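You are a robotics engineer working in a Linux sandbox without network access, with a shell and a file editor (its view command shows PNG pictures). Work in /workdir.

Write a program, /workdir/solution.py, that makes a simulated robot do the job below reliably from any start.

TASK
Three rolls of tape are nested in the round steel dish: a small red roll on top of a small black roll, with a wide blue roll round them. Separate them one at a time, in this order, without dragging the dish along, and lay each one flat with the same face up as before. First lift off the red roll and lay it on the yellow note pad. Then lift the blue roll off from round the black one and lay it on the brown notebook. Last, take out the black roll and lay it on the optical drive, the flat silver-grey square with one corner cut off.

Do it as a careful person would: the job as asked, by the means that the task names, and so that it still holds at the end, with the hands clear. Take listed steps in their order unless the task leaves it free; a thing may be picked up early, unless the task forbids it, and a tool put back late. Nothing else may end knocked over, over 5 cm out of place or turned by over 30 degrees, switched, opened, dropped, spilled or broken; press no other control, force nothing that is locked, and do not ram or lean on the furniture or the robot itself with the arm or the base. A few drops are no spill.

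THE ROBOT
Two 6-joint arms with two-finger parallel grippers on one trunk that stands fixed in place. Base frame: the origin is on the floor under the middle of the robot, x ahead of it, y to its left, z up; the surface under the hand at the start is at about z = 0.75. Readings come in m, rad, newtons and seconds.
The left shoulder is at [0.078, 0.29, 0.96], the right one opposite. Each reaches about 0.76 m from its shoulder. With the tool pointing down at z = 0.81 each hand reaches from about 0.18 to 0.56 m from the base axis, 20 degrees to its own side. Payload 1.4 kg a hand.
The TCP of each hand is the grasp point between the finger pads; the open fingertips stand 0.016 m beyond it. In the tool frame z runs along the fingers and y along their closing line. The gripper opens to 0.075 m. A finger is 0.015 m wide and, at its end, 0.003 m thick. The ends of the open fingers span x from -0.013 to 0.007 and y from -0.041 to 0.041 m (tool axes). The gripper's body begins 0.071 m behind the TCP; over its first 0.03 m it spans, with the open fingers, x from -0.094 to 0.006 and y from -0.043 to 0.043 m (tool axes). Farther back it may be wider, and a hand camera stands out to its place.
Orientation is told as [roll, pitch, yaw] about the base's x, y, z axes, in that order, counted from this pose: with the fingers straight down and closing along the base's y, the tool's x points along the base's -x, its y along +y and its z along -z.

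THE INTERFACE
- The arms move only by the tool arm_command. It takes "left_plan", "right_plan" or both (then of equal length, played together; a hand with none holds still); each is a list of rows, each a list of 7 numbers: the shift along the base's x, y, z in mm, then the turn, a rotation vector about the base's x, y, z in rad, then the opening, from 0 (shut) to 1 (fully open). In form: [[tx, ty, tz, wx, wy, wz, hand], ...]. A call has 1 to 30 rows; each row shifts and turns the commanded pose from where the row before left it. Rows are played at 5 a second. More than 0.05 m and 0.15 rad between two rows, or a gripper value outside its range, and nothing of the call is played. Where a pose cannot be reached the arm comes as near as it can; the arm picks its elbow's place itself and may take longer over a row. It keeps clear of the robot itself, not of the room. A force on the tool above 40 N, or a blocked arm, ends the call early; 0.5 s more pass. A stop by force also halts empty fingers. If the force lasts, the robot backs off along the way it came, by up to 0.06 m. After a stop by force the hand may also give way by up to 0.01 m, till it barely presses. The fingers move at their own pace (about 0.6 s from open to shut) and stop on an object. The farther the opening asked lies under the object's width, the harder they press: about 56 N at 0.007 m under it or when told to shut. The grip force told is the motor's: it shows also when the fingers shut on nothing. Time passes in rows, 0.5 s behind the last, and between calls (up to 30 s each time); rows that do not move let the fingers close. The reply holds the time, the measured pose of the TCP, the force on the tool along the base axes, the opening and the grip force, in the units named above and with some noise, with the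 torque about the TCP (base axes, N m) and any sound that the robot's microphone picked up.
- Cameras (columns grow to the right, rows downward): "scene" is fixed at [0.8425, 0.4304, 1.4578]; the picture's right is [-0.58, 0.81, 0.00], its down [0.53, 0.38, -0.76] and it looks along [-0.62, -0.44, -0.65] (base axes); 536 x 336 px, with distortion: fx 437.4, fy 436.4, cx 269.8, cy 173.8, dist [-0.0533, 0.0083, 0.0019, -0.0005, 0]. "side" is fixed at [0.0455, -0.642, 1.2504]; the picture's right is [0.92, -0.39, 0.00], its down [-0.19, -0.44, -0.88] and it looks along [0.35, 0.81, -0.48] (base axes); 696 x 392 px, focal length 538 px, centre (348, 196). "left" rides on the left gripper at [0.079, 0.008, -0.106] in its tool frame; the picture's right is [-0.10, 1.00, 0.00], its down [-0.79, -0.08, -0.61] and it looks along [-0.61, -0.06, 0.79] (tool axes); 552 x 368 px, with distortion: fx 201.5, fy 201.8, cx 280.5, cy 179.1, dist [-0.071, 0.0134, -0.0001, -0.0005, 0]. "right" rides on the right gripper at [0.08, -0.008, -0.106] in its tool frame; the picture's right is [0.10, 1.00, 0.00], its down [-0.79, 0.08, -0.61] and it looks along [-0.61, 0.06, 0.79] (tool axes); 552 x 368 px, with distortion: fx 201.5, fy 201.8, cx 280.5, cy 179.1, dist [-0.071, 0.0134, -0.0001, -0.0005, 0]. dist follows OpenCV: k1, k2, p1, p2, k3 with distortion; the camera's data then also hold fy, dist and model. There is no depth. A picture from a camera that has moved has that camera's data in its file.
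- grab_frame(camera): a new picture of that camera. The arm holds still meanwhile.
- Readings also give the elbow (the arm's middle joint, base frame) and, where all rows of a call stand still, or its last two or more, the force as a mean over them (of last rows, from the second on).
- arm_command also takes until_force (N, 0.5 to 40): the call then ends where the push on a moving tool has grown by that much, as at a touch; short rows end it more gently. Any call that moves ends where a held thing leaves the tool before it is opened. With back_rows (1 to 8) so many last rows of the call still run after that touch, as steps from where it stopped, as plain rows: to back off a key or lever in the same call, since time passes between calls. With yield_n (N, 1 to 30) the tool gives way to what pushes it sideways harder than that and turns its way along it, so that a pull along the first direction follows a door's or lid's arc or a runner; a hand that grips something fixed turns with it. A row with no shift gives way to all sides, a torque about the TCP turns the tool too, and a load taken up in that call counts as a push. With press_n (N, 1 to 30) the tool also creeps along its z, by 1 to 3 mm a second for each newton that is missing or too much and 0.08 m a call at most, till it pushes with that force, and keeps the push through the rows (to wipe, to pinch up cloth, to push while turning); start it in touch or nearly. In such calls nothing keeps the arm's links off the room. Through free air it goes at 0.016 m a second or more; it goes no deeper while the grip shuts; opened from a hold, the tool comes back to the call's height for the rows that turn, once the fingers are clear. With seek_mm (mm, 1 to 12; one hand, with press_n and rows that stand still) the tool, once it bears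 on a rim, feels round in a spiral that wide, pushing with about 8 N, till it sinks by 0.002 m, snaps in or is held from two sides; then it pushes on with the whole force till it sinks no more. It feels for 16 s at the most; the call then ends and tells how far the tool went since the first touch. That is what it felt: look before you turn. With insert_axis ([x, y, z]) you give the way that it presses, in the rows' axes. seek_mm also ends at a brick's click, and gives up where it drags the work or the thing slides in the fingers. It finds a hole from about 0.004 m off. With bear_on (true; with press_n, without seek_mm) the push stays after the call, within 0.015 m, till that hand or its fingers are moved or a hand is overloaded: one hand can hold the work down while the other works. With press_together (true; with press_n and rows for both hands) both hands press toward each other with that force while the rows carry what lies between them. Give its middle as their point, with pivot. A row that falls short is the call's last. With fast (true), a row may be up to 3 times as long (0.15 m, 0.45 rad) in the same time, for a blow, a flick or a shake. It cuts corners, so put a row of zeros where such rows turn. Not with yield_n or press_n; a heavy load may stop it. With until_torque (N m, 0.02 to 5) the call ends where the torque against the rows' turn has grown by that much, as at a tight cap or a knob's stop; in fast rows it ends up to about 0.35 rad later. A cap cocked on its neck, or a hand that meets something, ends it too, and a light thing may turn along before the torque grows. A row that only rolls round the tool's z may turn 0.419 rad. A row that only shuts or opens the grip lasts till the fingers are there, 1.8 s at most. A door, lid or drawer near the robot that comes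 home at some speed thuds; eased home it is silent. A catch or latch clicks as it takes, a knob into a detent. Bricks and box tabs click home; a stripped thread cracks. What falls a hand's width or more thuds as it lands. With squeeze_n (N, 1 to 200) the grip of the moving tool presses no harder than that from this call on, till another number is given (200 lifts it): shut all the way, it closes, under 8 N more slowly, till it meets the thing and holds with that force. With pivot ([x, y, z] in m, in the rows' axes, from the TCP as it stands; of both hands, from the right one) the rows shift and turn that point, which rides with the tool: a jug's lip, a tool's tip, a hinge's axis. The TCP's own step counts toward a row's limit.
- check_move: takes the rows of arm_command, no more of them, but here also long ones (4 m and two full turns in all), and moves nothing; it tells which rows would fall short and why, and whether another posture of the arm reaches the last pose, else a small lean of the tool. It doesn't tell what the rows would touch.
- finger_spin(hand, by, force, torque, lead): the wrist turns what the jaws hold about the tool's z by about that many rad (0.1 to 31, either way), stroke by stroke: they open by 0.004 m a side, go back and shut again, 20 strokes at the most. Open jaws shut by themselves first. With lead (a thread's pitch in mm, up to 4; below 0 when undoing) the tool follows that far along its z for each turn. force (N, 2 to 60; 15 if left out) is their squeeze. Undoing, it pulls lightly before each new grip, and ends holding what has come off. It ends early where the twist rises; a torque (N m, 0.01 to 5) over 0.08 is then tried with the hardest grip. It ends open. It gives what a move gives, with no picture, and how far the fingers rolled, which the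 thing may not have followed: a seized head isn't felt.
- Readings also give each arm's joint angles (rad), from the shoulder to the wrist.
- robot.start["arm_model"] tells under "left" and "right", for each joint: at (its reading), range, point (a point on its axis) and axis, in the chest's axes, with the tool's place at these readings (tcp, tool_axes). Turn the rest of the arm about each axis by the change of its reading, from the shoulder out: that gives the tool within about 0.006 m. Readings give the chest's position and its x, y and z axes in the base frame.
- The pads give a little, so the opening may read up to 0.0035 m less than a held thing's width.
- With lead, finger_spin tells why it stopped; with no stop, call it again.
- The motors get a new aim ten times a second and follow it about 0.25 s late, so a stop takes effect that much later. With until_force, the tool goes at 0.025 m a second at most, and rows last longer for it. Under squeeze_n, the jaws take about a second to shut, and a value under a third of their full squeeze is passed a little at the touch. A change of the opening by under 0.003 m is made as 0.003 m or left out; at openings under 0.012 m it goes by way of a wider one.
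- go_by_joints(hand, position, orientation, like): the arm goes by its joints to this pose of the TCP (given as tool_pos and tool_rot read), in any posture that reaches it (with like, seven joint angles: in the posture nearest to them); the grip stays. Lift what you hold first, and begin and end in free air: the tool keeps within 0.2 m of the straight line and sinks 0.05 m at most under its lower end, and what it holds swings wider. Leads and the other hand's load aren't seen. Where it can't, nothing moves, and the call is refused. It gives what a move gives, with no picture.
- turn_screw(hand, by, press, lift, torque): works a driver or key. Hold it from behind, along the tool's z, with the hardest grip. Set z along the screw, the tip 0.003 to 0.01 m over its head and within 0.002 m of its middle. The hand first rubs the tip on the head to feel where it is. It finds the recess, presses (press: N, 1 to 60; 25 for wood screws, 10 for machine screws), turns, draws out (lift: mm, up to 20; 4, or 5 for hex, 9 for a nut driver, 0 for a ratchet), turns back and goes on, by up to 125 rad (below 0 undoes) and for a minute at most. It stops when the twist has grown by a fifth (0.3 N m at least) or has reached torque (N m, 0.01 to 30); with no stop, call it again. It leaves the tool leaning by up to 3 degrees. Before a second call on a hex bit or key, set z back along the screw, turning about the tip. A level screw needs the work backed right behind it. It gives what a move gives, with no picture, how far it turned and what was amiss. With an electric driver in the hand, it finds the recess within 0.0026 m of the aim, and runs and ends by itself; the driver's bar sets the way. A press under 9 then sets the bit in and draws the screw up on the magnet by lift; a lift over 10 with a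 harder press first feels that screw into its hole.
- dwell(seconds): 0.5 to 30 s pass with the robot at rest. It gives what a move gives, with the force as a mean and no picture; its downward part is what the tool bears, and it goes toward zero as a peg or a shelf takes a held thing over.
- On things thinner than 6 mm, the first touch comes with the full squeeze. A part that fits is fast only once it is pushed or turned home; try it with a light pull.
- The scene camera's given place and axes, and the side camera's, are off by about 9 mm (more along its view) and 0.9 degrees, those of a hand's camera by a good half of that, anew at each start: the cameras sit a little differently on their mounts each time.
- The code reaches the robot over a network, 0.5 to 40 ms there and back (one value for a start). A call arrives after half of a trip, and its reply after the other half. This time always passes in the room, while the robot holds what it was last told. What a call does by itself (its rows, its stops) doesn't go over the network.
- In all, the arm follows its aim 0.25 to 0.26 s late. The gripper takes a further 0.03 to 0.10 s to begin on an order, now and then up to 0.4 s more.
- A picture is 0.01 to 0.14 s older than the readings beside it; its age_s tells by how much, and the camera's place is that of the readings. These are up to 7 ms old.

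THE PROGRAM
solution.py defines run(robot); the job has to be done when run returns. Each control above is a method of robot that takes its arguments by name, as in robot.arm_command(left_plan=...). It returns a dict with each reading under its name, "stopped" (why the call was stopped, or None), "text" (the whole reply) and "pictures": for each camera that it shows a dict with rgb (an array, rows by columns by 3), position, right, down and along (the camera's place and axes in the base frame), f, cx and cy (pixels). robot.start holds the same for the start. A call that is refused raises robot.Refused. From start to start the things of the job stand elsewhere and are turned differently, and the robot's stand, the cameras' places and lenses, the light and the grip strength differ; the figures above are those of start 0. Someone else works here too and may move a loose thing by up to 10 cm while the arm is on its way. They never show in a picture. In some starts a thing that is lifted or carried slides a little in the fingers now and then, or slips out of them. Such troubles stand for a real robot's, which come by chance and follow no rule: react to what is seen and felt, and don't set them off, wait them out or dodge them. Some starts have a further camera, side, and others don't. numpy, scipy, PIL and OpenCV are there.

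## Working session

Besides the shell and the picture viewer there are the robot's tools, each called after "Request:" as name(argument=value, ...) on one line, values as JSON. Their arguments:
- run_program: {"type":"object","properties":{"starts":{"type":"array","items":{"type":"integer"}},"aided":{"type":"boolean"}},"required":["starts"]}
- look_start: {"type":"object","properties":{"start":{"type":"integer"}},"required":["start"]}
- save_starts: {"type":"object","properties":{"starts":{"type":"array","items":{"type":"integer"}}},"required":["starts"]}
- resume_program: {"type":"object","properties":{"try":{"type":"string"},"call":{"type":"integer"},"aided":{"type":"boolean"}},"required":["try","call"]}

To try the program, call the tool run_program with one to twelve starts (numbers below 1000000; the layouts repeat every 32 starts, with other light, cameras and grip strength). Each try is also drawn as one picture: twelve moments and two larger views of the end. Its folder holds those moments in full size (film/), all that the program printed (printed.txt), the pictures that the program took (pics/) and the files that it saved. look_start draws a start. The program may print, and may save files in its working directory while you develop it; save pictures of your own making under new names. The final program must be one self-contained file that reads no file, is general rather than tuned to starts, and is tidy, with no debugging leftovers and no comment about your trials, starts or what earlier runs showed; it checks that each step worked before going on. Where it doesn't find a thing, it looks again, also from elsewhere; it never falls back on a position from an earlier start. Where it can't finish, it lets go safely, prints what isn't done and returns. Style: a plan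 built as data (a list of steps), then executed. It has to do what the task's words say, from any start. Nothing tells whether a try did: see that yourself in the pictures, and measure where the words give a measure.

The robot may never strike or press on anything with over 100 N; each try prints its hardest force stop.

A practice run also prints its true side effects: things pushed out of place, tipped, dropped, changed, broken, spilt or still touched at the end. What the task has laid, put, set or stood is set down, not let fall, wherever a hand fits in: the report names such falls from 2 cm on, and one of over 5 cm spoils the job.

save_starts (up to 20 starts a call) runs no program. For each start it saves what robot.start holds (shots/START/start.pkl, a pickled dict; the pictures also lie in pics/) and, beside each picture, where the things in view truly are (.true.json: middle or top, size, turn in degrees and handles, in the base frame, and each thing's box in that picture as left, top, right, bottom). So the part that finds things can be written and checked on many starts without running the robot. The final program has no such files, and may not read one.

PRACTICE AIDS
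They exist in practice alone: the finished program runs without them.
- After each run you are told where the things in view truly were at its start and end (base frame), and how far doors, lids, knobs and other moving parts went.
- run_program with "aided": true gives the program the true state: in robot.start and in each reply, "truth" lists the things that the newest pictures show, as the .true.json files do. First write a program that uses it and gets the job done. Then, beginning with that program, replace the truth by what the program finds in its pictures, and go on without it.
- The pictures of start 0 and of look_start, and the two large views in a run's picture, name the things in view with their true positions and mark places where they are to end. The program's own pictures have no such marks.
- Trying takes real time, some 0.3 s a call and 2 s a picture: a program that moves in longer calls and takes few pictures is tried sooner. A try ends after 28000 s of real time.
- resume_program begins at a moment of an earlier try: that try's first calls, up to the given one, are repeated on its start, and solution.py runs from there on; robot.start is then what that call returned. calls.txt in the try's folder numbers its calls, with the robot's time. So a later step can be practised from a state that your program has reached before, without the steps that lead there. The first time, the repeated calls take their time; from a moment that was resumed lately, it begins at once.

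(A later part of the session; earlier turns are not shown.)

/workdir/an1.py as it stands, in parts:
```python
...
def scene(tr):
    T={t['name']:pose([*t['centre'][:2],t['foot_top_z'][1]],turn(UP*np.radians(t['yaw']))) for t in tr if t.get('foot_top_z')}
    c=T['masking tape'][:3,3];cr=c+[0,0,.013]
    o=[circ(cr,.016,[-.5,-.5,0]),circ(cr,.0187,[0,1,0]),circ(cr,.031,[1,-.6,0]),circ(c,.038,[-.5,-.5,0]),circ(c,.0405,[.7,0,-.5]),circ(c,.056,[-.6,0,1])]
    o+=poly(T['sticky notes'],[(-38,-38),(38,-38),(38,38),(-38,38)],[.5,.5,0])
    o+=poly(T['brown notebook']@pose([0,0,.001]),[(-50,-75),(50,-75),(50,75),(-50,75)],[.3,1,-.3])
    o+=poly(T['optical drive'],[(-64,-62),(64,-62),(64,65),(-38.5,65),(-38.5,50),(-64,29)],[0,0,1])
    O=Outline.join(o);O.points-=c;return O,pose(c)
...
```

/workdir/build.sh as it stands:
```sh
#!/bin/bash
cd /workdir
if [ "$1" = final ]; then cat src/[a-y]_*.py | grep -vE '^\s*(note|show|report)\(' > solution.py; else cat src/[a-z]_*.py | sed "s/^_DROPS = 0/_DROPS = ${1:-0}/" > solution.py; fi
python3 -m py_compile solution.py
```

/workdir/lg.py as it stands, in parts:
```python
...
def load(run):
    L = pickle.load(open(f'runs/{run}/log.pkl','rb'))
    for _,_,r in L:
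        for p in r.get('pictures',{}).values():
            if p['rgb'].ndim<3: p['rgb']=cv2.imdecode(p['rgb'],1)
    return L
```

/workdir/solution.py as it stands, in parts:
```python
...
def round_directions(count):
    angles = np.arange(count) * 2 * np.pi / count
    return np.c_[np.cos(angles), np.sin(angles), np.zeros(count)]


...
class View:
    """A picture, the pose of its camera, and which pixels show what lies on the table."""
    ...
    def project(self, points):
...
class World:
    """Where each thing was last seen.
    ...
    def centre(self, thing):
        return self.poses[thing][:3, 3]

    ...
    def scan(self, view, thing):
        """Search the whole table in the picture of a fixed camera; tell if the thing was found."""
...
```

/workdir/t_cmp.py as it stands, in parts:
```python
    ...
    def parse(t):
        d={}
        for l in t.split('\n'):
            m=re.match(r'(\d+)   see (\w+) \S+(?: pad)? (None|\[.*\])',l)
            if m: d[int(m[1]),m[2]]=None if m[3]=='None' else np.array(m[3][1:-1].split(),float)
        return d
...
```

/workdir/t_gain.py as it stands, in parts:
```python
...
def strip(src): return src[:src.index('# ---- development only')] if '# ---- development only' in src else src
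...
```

```bash
cd /workdir && cp solution_046.py solution.py; for d in runs/049_*; do echo == $d; grep -E '^[0-9]+ (grip|seat|held|touch|on |shut|aside|SET)' $d/notes.txt; done
```

```text
== runs/049_start108013
15 on red roll [194.28 125.    42.  ]
15 grip red roll right side 0 lean 15 swing 0 depth 0.012 cost 3.353
25 shut 0.0601
26 held [-4.18  0.09  2.34] [14.73 -0.11] 0.0601
28 held [-4.06  0.1   2.3 ] [14.29  0.07] 0.0601
31 held [-3.59  0.18  1.8 ] [14.86 -0.18] 0.0601
31 seat [ 0.  0. 19.] 0.3369
33 held [-3.47  0.19  1.75] [14.73 -0.18] 0.0601
36 held [-3.69  0.13  2.02] [14.49 -0.16] 0.0601
38 held [-3.78  0.15  2.04] [14.66 -0.21] 0.0601
40 held [-3.71  0.19  1.98] [14.57 -0.41] 0.0601
40 touch [ 0.6  -1.16  1.16]
46 on red roll [-0.2   0.19 19.  ]
51 on blue roll [ 133.59 -145.8    31.  ]
51 grip blue roll right side 1 lean 35 swing 0 depth 0.015 cost 10.43
64 shut 0.0176
65 held [-3.98 46.09  0.44] [34.94 -0.03] 0.0176
67 held [-4.02 46.17  0.34] [34.83 -0.  ] 0.0176
70 held [-4.   46.12  0.62] [34.72  0.22] 0.0176
70 seat [ 0.  0. 25.] 0.2618
72 held [-4.25 46.32  0.6 ] [34.65  0.08] 0.0176
76 held [-4.21 46.23  0.56] [34.64  0.09] 0.0176
81 held [-4.29 46.33  0.4 ] [34.57 -0.11] 0.0176
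83 held [-4.17 46.23  0.45] [34.59 -0.02] 0.0176
83 touch [3.32 1.78 1.19]
89 on blue roll [-3.57  0.79 25.  ]
96 on black roll [ 212.7  -224.65   20.  ]
96 grip black roll left side 0 lean 35 swing 0 depth 0.014 cost 7.954
116 shut 0.0596
117 held [-5.77 -0.13  2.58] [35.06 -0.06] 0.0596
119 held [-5.58 -0.23  2.56] [35.65 -0.32] 0.0596
122 held [-6.01 -0.08  2.69] [35.32 -0.05] 0.0596
122 seat [ 0.  0. 19.] 0
124 held [-5.8  -0.12  2.6 ] [35.33 -0.1 ] 0.0596
126 held [-6.27 -0.1   2.78] [35.22 -0.17] 0.0596
131 held [-8.39 -0.07  4.47] [35.67 -0.24] 0.0588
133 held [-8.04 -0.09  4.34] [35.76 -0.24] 0.0588
133 touch [1.92 0.2  0.72]
139 on black roll [ 0.01  1.69 19.  ]
144 on blue roll [-3.74  0.71 25.  ]
149 on red roll [-1.43  0.58 19.  ]
== runs/049_start114002
15 on red roll [ 79.07 196.54  42.  ]
15 grip red roll right side 0 lean 15 swing 0 depth 0.012 cost 3.322
27 shut 0.0598
28 held [-2.34  0.08  3.76] [14.91  0.01] 0.0598
30 held [-2.04  0.09  3.57] [15.01  0.1 ] 0.0598
33 held [-1.93  0.12  3.42] [15.02 -0.05] 0.0598
33 seat [ 0.  0. 19.] 0
35 held [-1.71  0.13  3.27] [15.27 -0.07] 0.0598
37 held [-1.78  0.13  3.35] [15.19 -0.04] 0.0598
39 held [-1.94  0.12  3.45] [15.02 -0.01] 0.0598
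41 held [-1.94  0.13  3.5 ] [14.89 -0.08] 0.0598
41 touch [1.32 0.78 3.21]
47 on red roll [ 4.2   0.16 19.  ]
52 on blue roll [-20.5  213.53  31.  ]
52 grip blue roll right side 1 lean 40 swing 0 depth 0.015 cost 18.44
68 shut 0.017
69 held [-5.   46.26  1.84] [40.4   0.32] 0.017
71 held [-4.98 46.31  1.88] [40.37  0.39] 0.017
74 held [-4.99 46.28  1.83] [40.18  0.32] 0.0168
74 seat [-7.42 -3.   25.  ] 4.039
76 held [-5.02 46.39  2.1 ] [40.43  0.47] 0.0168
80 held [-4.83 46.19  1.87] [40.32  0.29] 0.0168
85 held [-4.45 45.95  1.73] [40.29  0.25] 0.0168
87 held [-4.58 46.04  1.81] [40.28  0.25] 0.0168
87 touch [ 0.05  0.43 -0.38]
95 on blue roll [ 1.21  7.91 25.  ]
100 on black roll [ 56.26 173.23  20.  ]
100 grip black roll right side 0 lean 15 swing 0 depth 0.014 cost 2.058
110 shut 0.0598
111 held [-2.63  0.09  2.39] [15.13 -0.01] 0.0598
113 held [-2.56  0.1   2.33] [15.1 -0. ] 0.0598
116 held [-5.19  0.14  7.99] [19.4  -0.17] 0.059
116 seat [ 0.  0. 19.] 0
118 held [-5.3   0.05  8.14] [19.22  0.11] 0.059
120 held [-5.42  0.07  8.21] [19.29  0.1 ] 0.059
122 held [-3.37  0.2   8.45] [15.42 -0.16] 0.059
124 held [-3.34  0.21  8.31] [15.72 -0.18] 0.059
124 touch [-0.19  0.69  1.63]
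130 on black roll [-1.08 -0.95 19.  ]
133 on blue roll [ 0.5   7.31 25.  ]
136 on red roll [ 4.98 -0.19 19.  ]
```

```bash
cd /workdir && ./build.sh final && cmp solution.py solution_046.py && echo same && python3 - <<'E'
import ast, re, collections
src=open('solution.py').read()
tree=ast.parse(src)
loads=collections.Counter()
for n in ast.walk(tree):
    if isinstance(n,ast.Name) and isinstance(n.ctx,ast.Load): loads[n.id]+=1
    if isinstance(n,ast.Attribute) and isinstance(n.ctx,ast.Load): loads[n.attr]+=1
for n in ast.walk(tree):
    if isinstance(n,(ast.FunctionDef,ast.ClassDef)) and not loads[n.name] and not n.name.startswith('__'): print('unused def',n.name)
    if isinstance(n,ast.Name) and isinstance(n.ctx,ast.Store) and not loads[n.id] and n.id!='_': print('unused name',n.id,n.lineno)
    if isinstance(n,ast.Attribute) and isinstance(n.ctx,ast.Store) and not loads[n.attr]: print('unused attr',n.attr,n.lineno)
    if isinstance(n,(ast.Import,ast.ImportFrom)):
        for a in n.names:
            if not loads[a.asname or a.name]: print('unused import',a.name)
for f in ast.walk(tree):
    if isinstance(f,ast.FunctionDef):
        l={n.id for n in ast.walk(f) if isinstance(n,ast.Name) and isinstance(n.ctx,ast.Load)}
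        s={n.id for n in ast.walk(f) if isinstance(n,ast.Name) and isinstance(n.ctx,ast.Store)}|{a.arg for a in f.args.args}
        if s-l-{'_','self'}: print('in',f.name,s-l-{'_','self'})
print([l.strip() for l in src.splitlines() if '#' in l and '-----' not in l])
print(re.findall(r'print\(.*',src))
E
```

```text
same
unused def run
in outline_from {'camera'}
['# A finger in the tool frame: how thick it is along z, and where its far edge runs (mm).', 'MOST_LEAN = np.radians(48)  # to lay a roll flat at more, the camera would touch the table', '# Getting about', '# Looking', '# Handling', '# The steps of the plan; each tells whether its aim is seen to be met']
['print(f"Setback in \'{step.aim}\': {setback}")', 'print(f"Not done: {step.aim}")']
```

Request:
run_program(starts=[210001,217004,224012,231019,238022,245031,252044,259047,266050,273063,280066,287079])

```text
start 210001: the program ran to its end; ended at 178 s after 143 calls; force stops 0; side effects: none; picture: runs/050_start210001/film.png
truly, at the start (base frame, m): insulating tape middle [0.4, -0.262, 0.792], turned -90.0 degrees; sticky notes middle [0.463, -0.517, 0.755], turned -99.0 degrees; masking tape middle [0.4, -0.262, 0.776], turned -90.0 degrees; brown notebook middle [0.548, -0.282, 0.753], turned 5.0 degrees; insulating tape middle [0.4, -0.262, 0.773], turned -90.0 degrees; optical drive middle [0.539, -0.093, 0.756], turned -9.0 degrees; steel parts dish middle [0.4, -0.262, 0.771], turned -90.0 degrees; brown notebook cover middle [0.548, -0.282, 0.758], turned to -0.0 degrees (shut 0.0, open 180.0)
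truly, at the end (base frame, m): insulating tape middle [0.464, -0.519, 0.769], turned -125.0 degrees; sticky notes middle [0.463, -0.517, 0.755], turned -99.0 degrees; masking tape middle [0.547, -0.284, 0.771], turned -95.0 degrees; brown notebook middle [0.548, -0.282, 0.753], turned 5.0 degrees; insulating tape middle [0.54, -0.093, 0.772], turned -72.0 degrees; optical drive middle [0.539, -0.093, 0.756], turned -9.0 degrees
truly, parts that move: brown notebook cover turns from 0 (shut) to 180 (open) degrees: -0 at the start, -0 to -0 on the way, -0 at the end; green notebook cover turns from 0 (shut) to 180 (open) degrees: -0 at the start, -0 to -0 on the way, -0 at the end

start 217004: the program ran to its end; ended at 227 s after 149 calls; force stops 0; side effects: none; picture: runs/050_start217004/film.png
truly, at the start (base frame, m): insulating tape middle [0.511, -0.09, 0.792], turned -90.0 degrees; sticky notes middle [0.483, -0.318, 0.755], turned 80.0 degrees; masking tape middle [0.511, -0.09, 0.776], turned -90.0 degrees; brown notebook middle [0.681, -0.09, 0.753], turned 0.0 degrees; insulating tape middle [0.511, -0.09, 0.773], turned -90.0 degrees; optical drive middle [0.643, 0.116, 0.756], turned 36.0 degrees; steel parts dish middle [0.511, -0.09, 0.771], turned -90.0 degrees; brown notebook cover middle [0.681, -0.09, 0.758], turned to -0.0 degrees (shut 0.0, open 180.0)
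truly, at the end (base frame, m): insulating tape middle [0.486, -0.318, 0.769], turned -117.0 degrees; sticky notes middle [0.483, -0.318, 0.755], turned 80.0 degrees; masking tape middle [0.681, -0.091, 0.771], turned -121.0 degrees; brown notebook middle [0.681, -0.09, 0.753], turned 0.0 degrees; insulating tape middle [0.648, 0.116, 0.772], turned -62.0 degrees; optical drive middle [0.643, 0.116, 0.756], turned 36.0 degrees
truly, parts that move: brown notebook cover turns from 0 (shut) to 180 (open) degrees: -0 at the start, -0 to -0 on the way, -0 at the end; green notebook cover turns from 0 (shut) to 180 (open) degrees: -0 at the start, -0 to -0 on the way, -0 at the end

start 224012: the program ran to its end; ended at 234 s after 153 calls; force stops 0; side effects: none; picture: runs/050_start224012/film.png
truly, at the start (base frame, m): insulating tape middle [0.511, -0.09, 0.792], turned -90.0 degrees; sticky notes middle [0.483, -0.318, 0.755], turned 80.0 degrees; masking tape middle [0.511, -0.09, 0.776], turned -90.0 degrees; brown notebook middle [0.681, -0.09, 0.753], turned 0.0 degrees; insulating tape middle [0.511, -0.09, 0.773], turned -90.0 degrees; optical drive middle [0.643, 0.116, 0.756], turned 36.0 degrees; steel parts dish middle [0.511, -0.09, 0.771], turned -90.0 degrees; brown notebook cover middle [0.681, -0.09, 0.758], turned to -0.0 degrees (shut 0.0, open 180.0)
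truly, at the end (base frame, m): insulating tape middle [0.484, -0.32, 0.769], turned -118.0 degrees; sticky notes middle [0.483, -0.318, 0.755], turned 80.0 degrees; masking tape middle [0.681, -0.09, 0.771], turned -84.0 degrees; brown notebook middle [0.681, -0.09, 0.753], turned 0.0 degrees; insulating tape middle [0.646, 0.116, 0.772], turned -67.0 degrees; optical drive middle [0.643, 0.116, 0.756], turned 36.0 degrees
truly, parts that move: brown notebook cover turns from 0 (shut) to 180 (open) degrees: -0 at the start, -0 to -0 on the way, -0 at the end; green notebook cover turns from 0 (shut) to 180 (open) degrees: -0 at the start, -0 to -0 on the way, -0 at the end

start 231019: the program ran to its end; ended at 224 s after 152 calls; force stops 0; side effects: none; picture: runs/050_start231019/film.png
truly, at the start (base frame, m): insulating tape middle [0.4, -0.04, 0.792], turned -90.0 degrees; sticky notes middle [0.398, -0.305, 0.755], turned 18.0 degrees; masking tape middle [0.4, -0.04, 0.776], turned -90.0 degrees; brown notebook middle [0.585, -0.011, 0.753], turned 125.0 degrees; insulating tape middle [0.4, -0.04, 0.773], turned -90.0 degrees; optical drive middle [0.384, 0.239, 0.756], turned -79.0 degrees; steel parts dish middle [0.4, -0.04, 0.771], turned -90.0 degrees; brown notebook cover middle [0.585, -0.011, 0.758], turned to -0.0 degrees (shut 0.0, open 180.0); usb charger middle [0.754, -0.138, 0.764], turned 124.0 degrees
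truly, at the end (base frame, m): insulating tape middle [0.399, -0.307, 0.769], turned -129.0 degrees; sticky notes middle [0.398, -0.305, 0.755], turned 19.0 degrees; masking tape middle [0.584, -0.01, 0.771], turned -102.0 degrees; brown notebook middle [0.585, -0.011, 0.753], turned 125.0 degrees; insulating tape middle [0.385, 0.24, 0.772], turned -54.0 degrees; optical drive middle [0.384, 0.239, 0.756], turned -79.0 degrees
truly, parts that move: brown notebook cover turns from 0 (shut) to 180 (open) degrees: -0 at the start, -0 to -0 on the way, -0 at the end; green notebook cover turns from 0 (shut) to 180 (open) degrees: -0 at the start, -0 to -0 on the way, -0 at the end; battery lock slider slides from 0 (shut) to 6 (open) mm: 0 at the start, 0 to 0 on the way, 0 at the end; laptop lid turns from 0 (shut) to 130 (open) degrees: -0 at the start, -0 to -0 on the way, -0 at the end

start 238022: the program ran to its end; ended at 188 s after 151 calls; force stops 0; side effects: none; picture: runs/050_start238022/film.png
truly, at the start (base frame, m): insulating tape middle [0.35, -0.116, 0.792], turned -90.0 degrees; sticky notes middle [0.448, -0.308, 0.755], turned 142.0 degrees; masking tape middle [0.35, -0.116, 0.776], turned -90.0 degrees; brown notebook middle [0.507, -0.096, 0.753], turned 172.0 degrees; insulating tape middle [0.35, -0.116, 0.773], turned -90.0 degrees; optical drive middle [0.314, 0.107, 0.756], turned -2.0 degrees; steel parts dish middle [0.35, -0.116, 0.771], turned -90.0 degrees; brown notebook cover middle [0.506, -0.096, 0.758], turned to -0.0 degrees (shut 0.0, open 180.0)
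truly, at the end (base frame, m): insulating tape middle [0.456, -0.309, 0.769], turned -125.0 degrees; sticky notes middle [0.448, -0.308, 0.755], turned 142.0 degrees; masking tape middle [0.505, -0.096, 0.771], turned -97.0 degrees; brown notebook middle [0.507, -0.096, 0.753], turned 172.0 degrees; insulating tape middle [0.314, 0.108, 0.772], turned -64.0 degrees; optical drive middle [0.314, 0.107, 0.756], turned -2.0 degrees
truly, parts that move: brown notebook cover turns from 0 (shut) to 180 (open) degrees: -0 at the start, -0 to -0 on the way, -0 at the end; green notebook cover turns from 0 (shut) to 180 (open) degrees: -0 at the start, -0 to -0 on the way, -0 at the end

start 245031: the program ran to its end; ended at 230 s after 158 calls; force stops 0; side effects: none; picture: runs/050_start245031/film.png
truly, at the start (base frame, m): insulating tape middle [0.4, -0.146, 0.792], turned -90.0 degrees; sticky notes middle [0.486, -0.329, 0.755], turned 133.0 degrees; masking tape middle [0.4, -0.146, 0.776], turned -90.0 degrees; brown notebook middle [0.544, -0.151, 0.753], turned -4.0 degrees; insulating tape middle [0.4, -0.146, 0.773], turned -90.0 degrees; optical drive middle [0.589, 0.062, 0.756], turned 100.0 degrees; steel parts dish middle [0.4, -0.146, 0.771], turned -90.0 degrees; brown notebook cover middle [0.544, -0.151, 0.758], turned to -0.0 degrees (shut 0.0, open 180.0); green notebook cover middle [0.739, -0.286, 0.757], turned to -0.0 degrees (shut 0.0, open 180.0); green notebook middle [0.739, -0.285, 0.753], turned -94.0 degrees
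truly, at the end (base frame, m): insulating tape middle [0.489, -0.329, 0.769], turned -118.0 degrees; sticky notes middle [0.486, -0.329, 0.755], turned 133.0 degrees; masking tape middle [0.544, -0.152, 0.771], turned -96.0 degrees; brown notebook middle [0.544, -0.151, 0.753], turned -4.0 degrees; insulating tape middle [0.591, 0.06, 0.772], turned -63.0 degrees; optical drive middle [0.589, 0.062, 0.756], turned 100.0 degrees
truly, parts that move: brown notebook cover turns from 0 (shut) to 180 (open) degrees: -0 at the start, -0 to -0 on the way, -0 at the end; green notebook cover turns from 0 (shut) to 180 (open) degrees: -0 at the start, -0 to -0 on the way, -0 at the end

start 252044: the program ran to its end; ended at 235 s after 153 calls; force stops 0; side effects: none; picture: runs/050_start252044/film.png
truly, at the start (base frame, m): insulating tape middle [0.511, -0.09, 0.792], turned -90.0 degrees; sticky notes middle [0.483, -0.318, 0.755], turned 80.0 degrees; masking tape middle [0.511, -0.09, 0.776], turned -90.0 degrees; brown notebook middle [0.681, -0.09, 0.753], turned 0.0 degrees; insulating tape middle [0.511, -0.09, 0.773], turned -90.0 degrees; optical drive middle [0.643, 0.116, 0.756], turned 36.0 degrees; steel parts dish middle [0.511, -0.09, 0.771], turned -90.0 degrees
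truly, at the end (base frame, m): insulating tape middle [0.486, -0.318, 0.769], turned -117.0 degrees; sticky notes middle [0.483, -0.318, 0.755], turned 80.0 degrees; masking tape middle [0.683, -0.09, 0.771], turned -124.0 degrees; brown notebook middle [0.681, -0.09, 0.753], turned 0.0 degrees; insulating tape middle [0.645, 0.114, 0.772], turned -65.0 degrees; optical drive middle [0.643, 0.116, 0.756], turned 36.0 degrees
truly, parts that move: brown notebook cover turns from 0 (shut) to 180 (open) degrees: -0 at the start, -0 to -0 on the way, -0 at the end; green notebook cover turns from 0 (shut) to 180 (open) degrees: -0 at the start, -0 to -0 on the way, -0 at the end

start 259047: the program ran to its end; ended at 227 s after 165 calls; force stops 0; side effects: none; picture: runs/050_start259047/film.png
truly, at the start (base frame, m): insulating tape middle [0.4, -0.146, 0.792], turned -90.0 degrees; sticky notes middle [0.486, -0.329, 0.755], turned 133.0 degrees; masking tape middle [0.4, -0.146, 0.776], turned -90.0 degrees; brown notebook middle [0.544, -0.151, 0.753], turned -4.0 degrees; insulating tape middle [0.4, -0.146, 0.773], turned -90.0 degrees; optical drive middle [0.589, 0.062, 0.756], turned 100.0 degrees; steel parts dish middle [0.4, -0.146, 0.771], turned -90.0 degrees; brown notebook cover middle [0.544, -0.151, 0.758], turned to -0.0 degrees (shut 0.0, open 180.0)
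truly, at the end (base frame, m): insulating tape middle [0.485, -0.331, 0.769], turned -118.0 degrees; sticky notes middle [0.486, -0.329, 0.755], turned 133.0 degrees; masking tape middle [0.544, -0.154, 0.771], turned -97.0 degrees; brown notebook middle [0.544, -0.151, 0.753], turned -4.0 degrees; insulating tape middle [0.583, 0.064, 0.772], turned -61.0 degrees; optical drive middle [0.589, 0.062, 0.756], turned 100.0 degrees
truly, parts that move: brown notebook cover turns from 0 (shut) to 180 (open) degrees: -0 at the start, -0 to -0 on the way, -0 at the end; green notebook cover turns from 0 (shut) to 180 (open) degrees: -0 at the start, -0 to -0 on the way, -0 at the end

start 266050: the program ran to its end; ended at 223 s after 155 calls; force stops 0; side effects: none; picture: runs/050_start266050/film.png
truly, at the start (base frame, m): insulating tape middle [0.4, -0.13, 0.792], turned -90.0 degrees; sticky notes middle [0.421, -0.301, 0.755], turned 36.0 degrees; masking tape middle [0.4, -0.13, 0.776], turned -90.0 degrees; brown notebook middle [0.6, -0.037, 0.753], turned 99.0 degrees; insulating tape middle [0.4, -0.13, 0.773], turned -90.0 degrees; optical drive middle [0.534, 0.122, 0.756], turned 105.0 degrees; steel parts dish middle [0.4, -0.13, 0.771], turned -90.0 degrees; brown notebook cover middle [0.6, -0.037, 0.758], turned to -0.0 degrees (shut 0.0, open 180.0)
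truly, at the end (base frame, m): insulating tape middle [0.424, -0.302, 0.769], turned -117.0 degrees; sticky notes middle [0.421, -0.301, 0.755], turned 36.0 degrees; masking tape middle [0.601, -0.036, 0.771], turned -76.0 degrees; brown notebook middle [0.6, -0.037, 0.753], turned 99.0 degrees; insulating tape middle [0.536, 0.123, 0.772], turned -58.0 degrees; optical drive middle [0.534, 0.122, 0.756], turned 105.0 degrees
truly, parts that move: brown notebook cover turns from 0 (shut) to 180 (open) degrees: -0 at the start, -0 to -0 on the way, -0 at the end; green notebook cover turns from 0 (shut) to 180 (open) degrees: -0 at the start, -0 to -0 on the way, -0 at the end; laptop lid turns from 0 (shut) to 130 (open) degrees: -0 at the start, -0 to -0 on the way, -0 at the end

start 273063: the program ran to its end; ended at 225 s after 157 calls; force stops 0; side effects: none; picture: runs/050_start273063/film.png
truly, at the start (base frame, m): insulating tape middle [0.4, -0.146, 0.792], turned -90.0 degrees; sticky notes middle [0.486, -0.329, 0.755], turned 133.0 degrees; masking tape middle [0.4, -0.146, 0.776], turned -90.0 degrees; brown notebook middle [0.544, -0.151, 0.753], turned -4.0 degrees; insulating tape middle [0.4, -0.146, 0.773], turned -90.0 degrees; optical drive middle [0.589, 0.062, 0.756], turned 100.0 degrees; steel parts dish middle [0.4, -0.146, 0.771], turned -90.0 degrees; brown notebook cover middle [0.544, -0.151, 0.758], turned to -0.0 degrees (shut 0.0, open 180.0)
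truly, at the end (base frame, m): insulating tape middle [0.492, -0.331, 0.769], turned -118.0 degrees; sticky notes middle [0.486, -0.329, 0.755], turned 133.0 degrees; masking tape middle [0.544, -0.153, 0.771], turned -94.0 degrees; brown notebook middle [0.544, -0.151, 0.753], turned -4.0 degrees; insulating tape middle [0.592, 0.061, 0.772], turned -62.0 degrees; optical drive middle [0.589, 0.062, 0.756], turned 100.0 degrees
truly, parts that move: brown notebook cover turns from 0 (shut) to 180 (open) degrees: -0 at the start, -0 to -0 on the way, -0 at the end; green notebook cover turns from 0 (shut) to 180 (open) degrees: -0 at the start, -0 to -0 on the way, -0 at the end

start 280066: the program ran to its end; ended at 227 s after 155 calls; force stops 0; side effects: none; picture: runs/050_start280066/film.png
truly, at the start (base frame, m): insulating tape middle [0.4, -0.13, 0.792], turned -90.0 degrees; sticky notes middle [0.421, -0.301, 0.755], turned 36.0 degrees; masking tape middle [0.4, -0.13, 0.776], turned -90.0 degrees; brown notebook middle [0.6, -0.037, 0.753], turned 99.0 degrees; insulating tape middle [0.4, -0.13, 0.773], turned -90.0 degrees; optical drive middle [0.534, 0.122, 0.756], turned 105.0 degrees; steel parts dish middle [0.4, -0.13, 0.771], turned -90.0 degrees; brown notebook cover middle [0.6, -0.037, 0.758], turned to -0.0 degrees (shut 0.0, open 180.0); green notebook cover middle [0.739, -0.386, 0.757], turned to -0.0 degrees (shut 0.0, open 180.0); green notebook middle [0.739, -0.385, 0.753], turned -94.0 degrees
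truly, at the end (base frame, m): insulating tape middle [0.424, -0.302, 0.769], turned -117.0 degrees; sticky notes middle [0.421, -0.301, 0.755], turned 36.0 degrees; masking tape middle [0.6, -0.034, 0.771], turned -78.0 degrees; brown notebook middle [0.6, -0.037, 0.753], turned 99.0 degrees; insulating tape middle [0.538, 0.121, 0.772], turned -59.0 degrees; optical drive middle [0.534, 0.122, 0.756], turned 105.0 degrees
truly, parts that move: brown notebook cover turns from 0 (shut) to 180 (open) degrees: -0 at the start, -0 to -0 on the way, -0 at the end; green notebook cover turns from 0 (shut) to 180 (open) degrees: -0 at the start, -0 to -0 on the way, -0 at the end; laptop lid turns from 0 (shut) to 130 (open) degrees: -0 at the start, -0 to -0 on the way, -0 at the end

start 287079: the program ran to its end; ended at 264 s after 198 calls; force stops 0; side effects: none; picture: runs/050_start287079/film.png
truly, at the start (base frame, m): insulating tape middle [0.4, -0.146, 0.792], turned -90.0 degrees; sticky notes middle [0.486, -0.329, 0.755], turned 133.0 degrees; masking tape middle [0.4, -0.146, 0.776], turned -90.0 degrees; brown notebook middle [0.544, -0.151, 0.753], turned -4.0 degrees; insulating tape middle [0.4, -0.146, 0.773], turned -90.0 degrees; optical drive middle [0.589, 0.062, 0.756], turned 100.0 degrees; steel parts dish middle [0.4, -0.146, 0.771], turned -90.0 degrees; brown notebook cover middle [0.544, -0.151, 0.758], turned to -0.0 degrees (shut 0.0, open 180.0)
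truly, at the end (base frame, m): insulating tape middle [0.488, -0.328, 0.769], turned -118.0 degrees; sticky notes middle [0.486, -0.329, 0.755], turned 133.0 degrees; masking tape middle [0.543, -0.152, 0.771], turned -96.0 degrees; brown notebook middle [0.544, -0.151, 0.753], turned -4.0 degrees; insulating tape middle [0.591, 0.063, 0.772], turned -62.0 degrees; optical drive middle [0.589, 0.062, 0.756], turned 100.0 degrees
truly, parts that move: brown notebook cover turns from 0 (shut) to 180 (open) degrees: -0 at the start, -0 to -0 on the way, -0 at the end; green notebook cover turns from 0 (shut) to 180 (open) degrees: -0 at the start, -0 to -0 on the way, -0 at the end
Setback in 'lay the blue roll on the brown notebook': the fingers do not line up with the blue roll
```

View /workdir/runs/050_start287079/film.png

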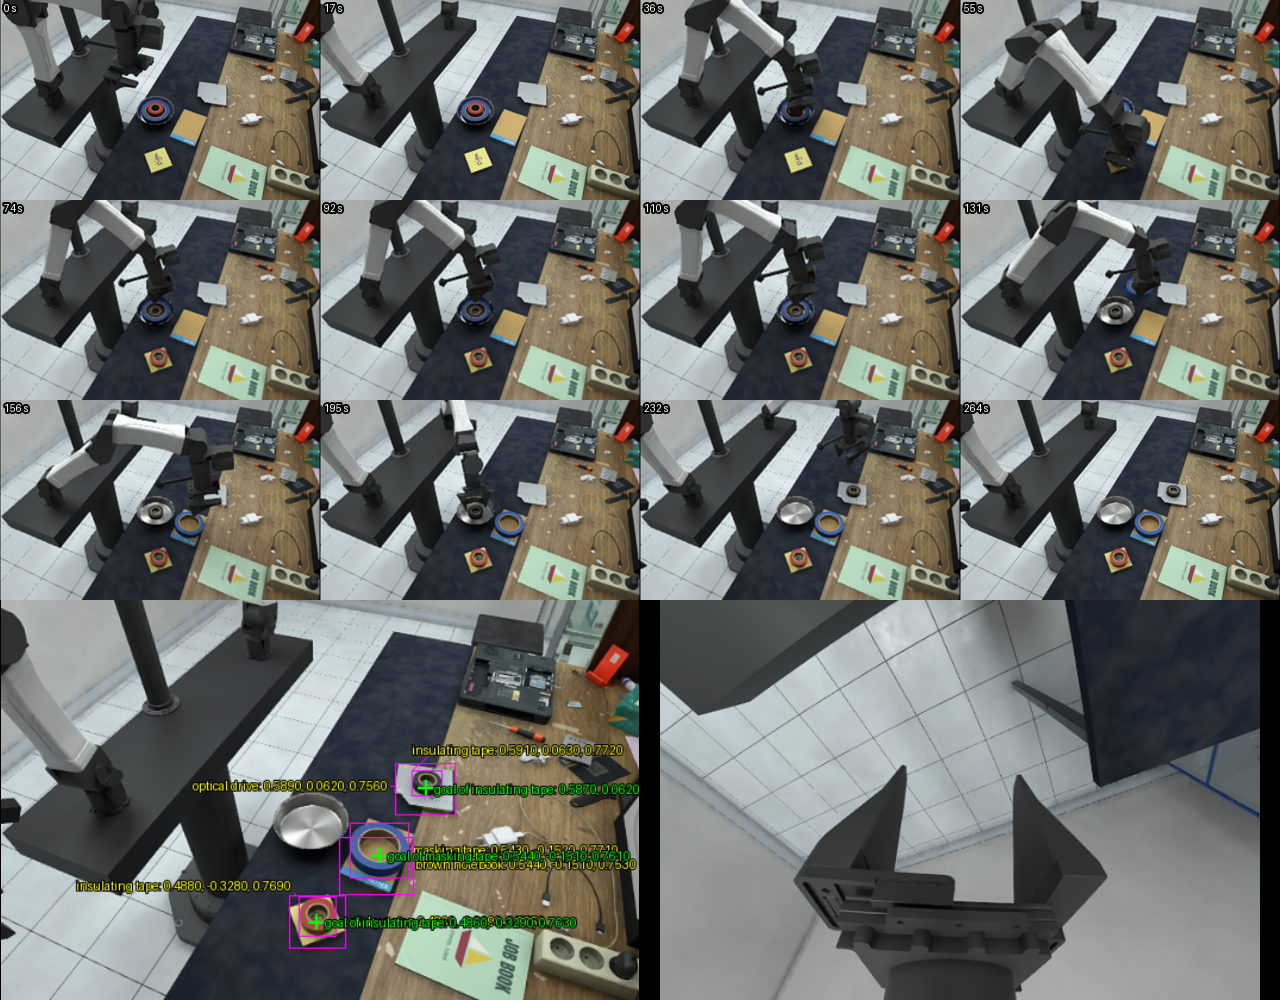

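```bash
cd /workdir && ls runs/050_start287079 runs/050_start287079/film; ls runs/050_start287079/pics | head -12; python3 -c "
from PIL import Image; import glob
for f in sorted(glob.glob('runs/050_start287079/film/*.png'))[:3]+sorted(glob.glob('runs/050_start287079/pics/*scene.png')): print(f, Image.open(f).size)"; cat runs/050_start287079/pics/*scene.json | head -c 900
```

```text
runs/050_start287079:
calls.txt
film
film.png
pics
printed.txt
solution.py

runs/050_start287079/film:
00_0s.png
01_17s.png
02_36s.png
03_55s.png
04_74s.png
05_92s.png
06_110s.png
07_131s.png
08_156s.png
09_195s.png
10_232s.png
11_264s.png
000_left.json
000_left.png
000_right.json
000_right.png
000_scene.json
000_scene.png
000_side.json
000_side.png
004_left.json
004_left.png
006_left.json
006_left.png
runs/050_start287079/film/00_0s.png (640, 400)
runs/050_start287079/film/01_17s.png (640, 400)
runs/050_start287079/film/02_36s.png (640, 400)
runs/050_start287079/pics/000_scene.png (536, 336)
runs/050_start287079/pics/013_scene.png (536, 336)
{"position": [0.6277, -0.6532, 1.4333], "right": [0.9277, 0.3733, 0.0], "down": [0.2731, -0.6787, -0.6817], "along": [-0.2545, 0.6324, -0.7316], "f": 360.6, "cx": 269.8, "cy": 173.8, "fy": 359.8, "dist": [-0.0533, 0.0083, 0.0019, -0.0005, 0], "model": "radial", "age_s": 0.107}{"position": [0.6277, -0.6532, 1.4333], "right": [0.9277, 0.3733, 0.0], "down": [0.2731, -0.6787, -0.6817], "along": [-0.2545, 0.6324, -0.7316], "f": 360.6, "cx": 269.8, "cy": 173.8, "fy": 359.8, "dist": [-0.0533, 0.0083, 0.0019, -0.0005, 0], "model": "radial", "age_s": 0.093}
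```

```bash
cd /workdir && cat > t_dish.py <<'E'
import glob, json, numpy as np, cv2
from PIL import Image
import solution as S
tiles=[]
for d in sorted(glob.glob('runs/04[678]_*')+glob.glob('runs/050_*')):
    js=sorted(glob.glob(d+'/pics/*scene.json'))[-1]; cam=json.load(open(js))
    shot=np.array(Image.open(js[:-5]+'.png').convert('RGB'))
    w=S.World(); v=S.View(dict(cam,rgb=shot)); w.scan(v,S.BLUE)
    fr=sorted(glob.glob(d+'/film/*.png'))
    a,b=[np.array(Image.open(f).convert('RGB')) for f in (fr[1],fr[-1])]
    k=a.shape[1]/shot.shape[1]
    c=(v.project(w.centre(S.BLUE))*k).astype(int)
    r=int(np.ptp(v.project(w.centre(S.BLUE)+0.075*S.round_directions(24))[:,0])*k*0.75)
    crop=lambda im: cv2.resize(cv2.cvtColor(im[max(c[1]-r,0):c[1]+r,max(c[0]-r,0):c[0]+r],cv2.COLOR_RGB2GRAY),(150,150),interpolation=cv2.INTER_CUBIC)
    g=lambda im:(255*(crop(im)/255.)**0.6).astype(np.uint8)
    t=np.dstack([g(a),g(b),g(b)]).copy()
    cv2.putText(t,d.split('start')[1],(2,12),0,0.4,(255,255,0),1)
    tiles.append(t)
while len(tiles)%9: tiles.append(0*tiles[0])
Image.fromarray(np.vstack([np.hstack(tiles[i:i+9]) for i in range(0,len(tiles),9)])).save('v/dish_overlay.png')
E
python3 t_dish.py && cmp solution.py solution_046.py && cmp solution.py runs/050_start287079/solution.py && echo same
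```

```text
same
```

View /workdir/v/dish_overlay.png

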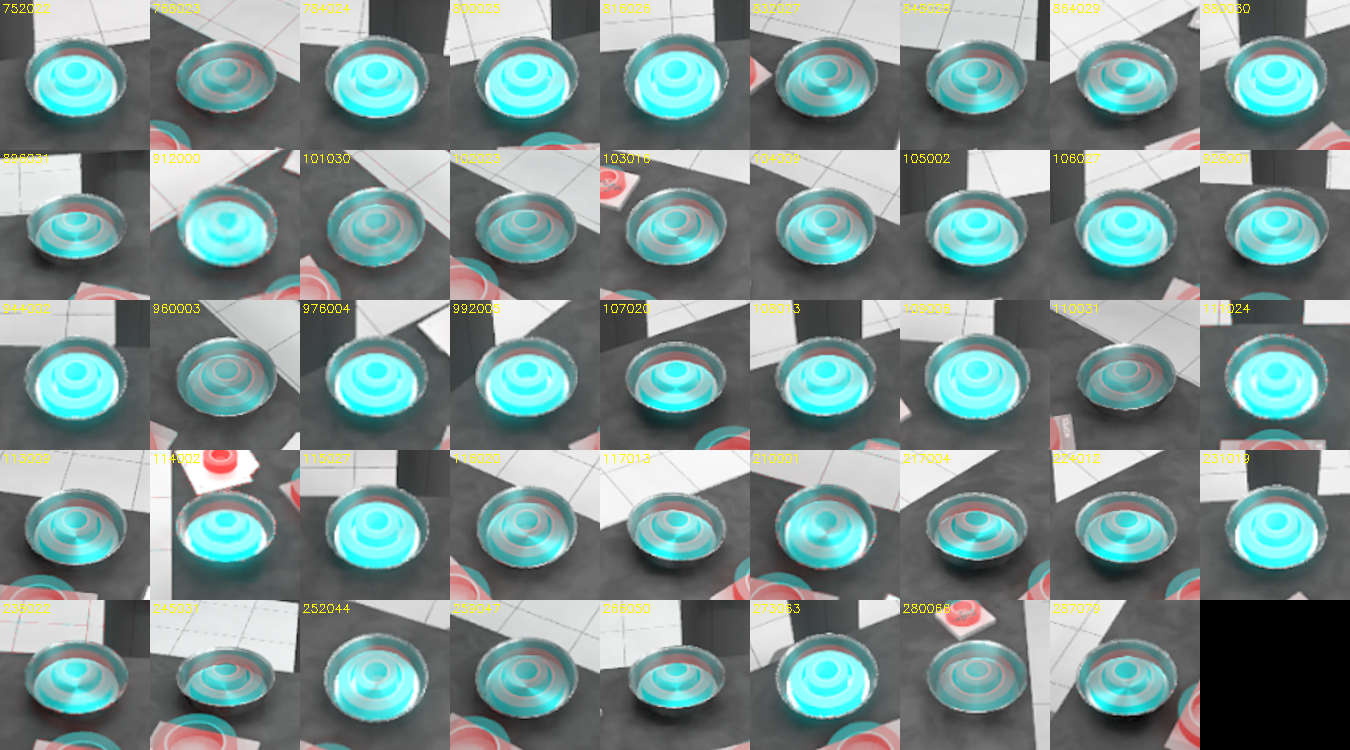

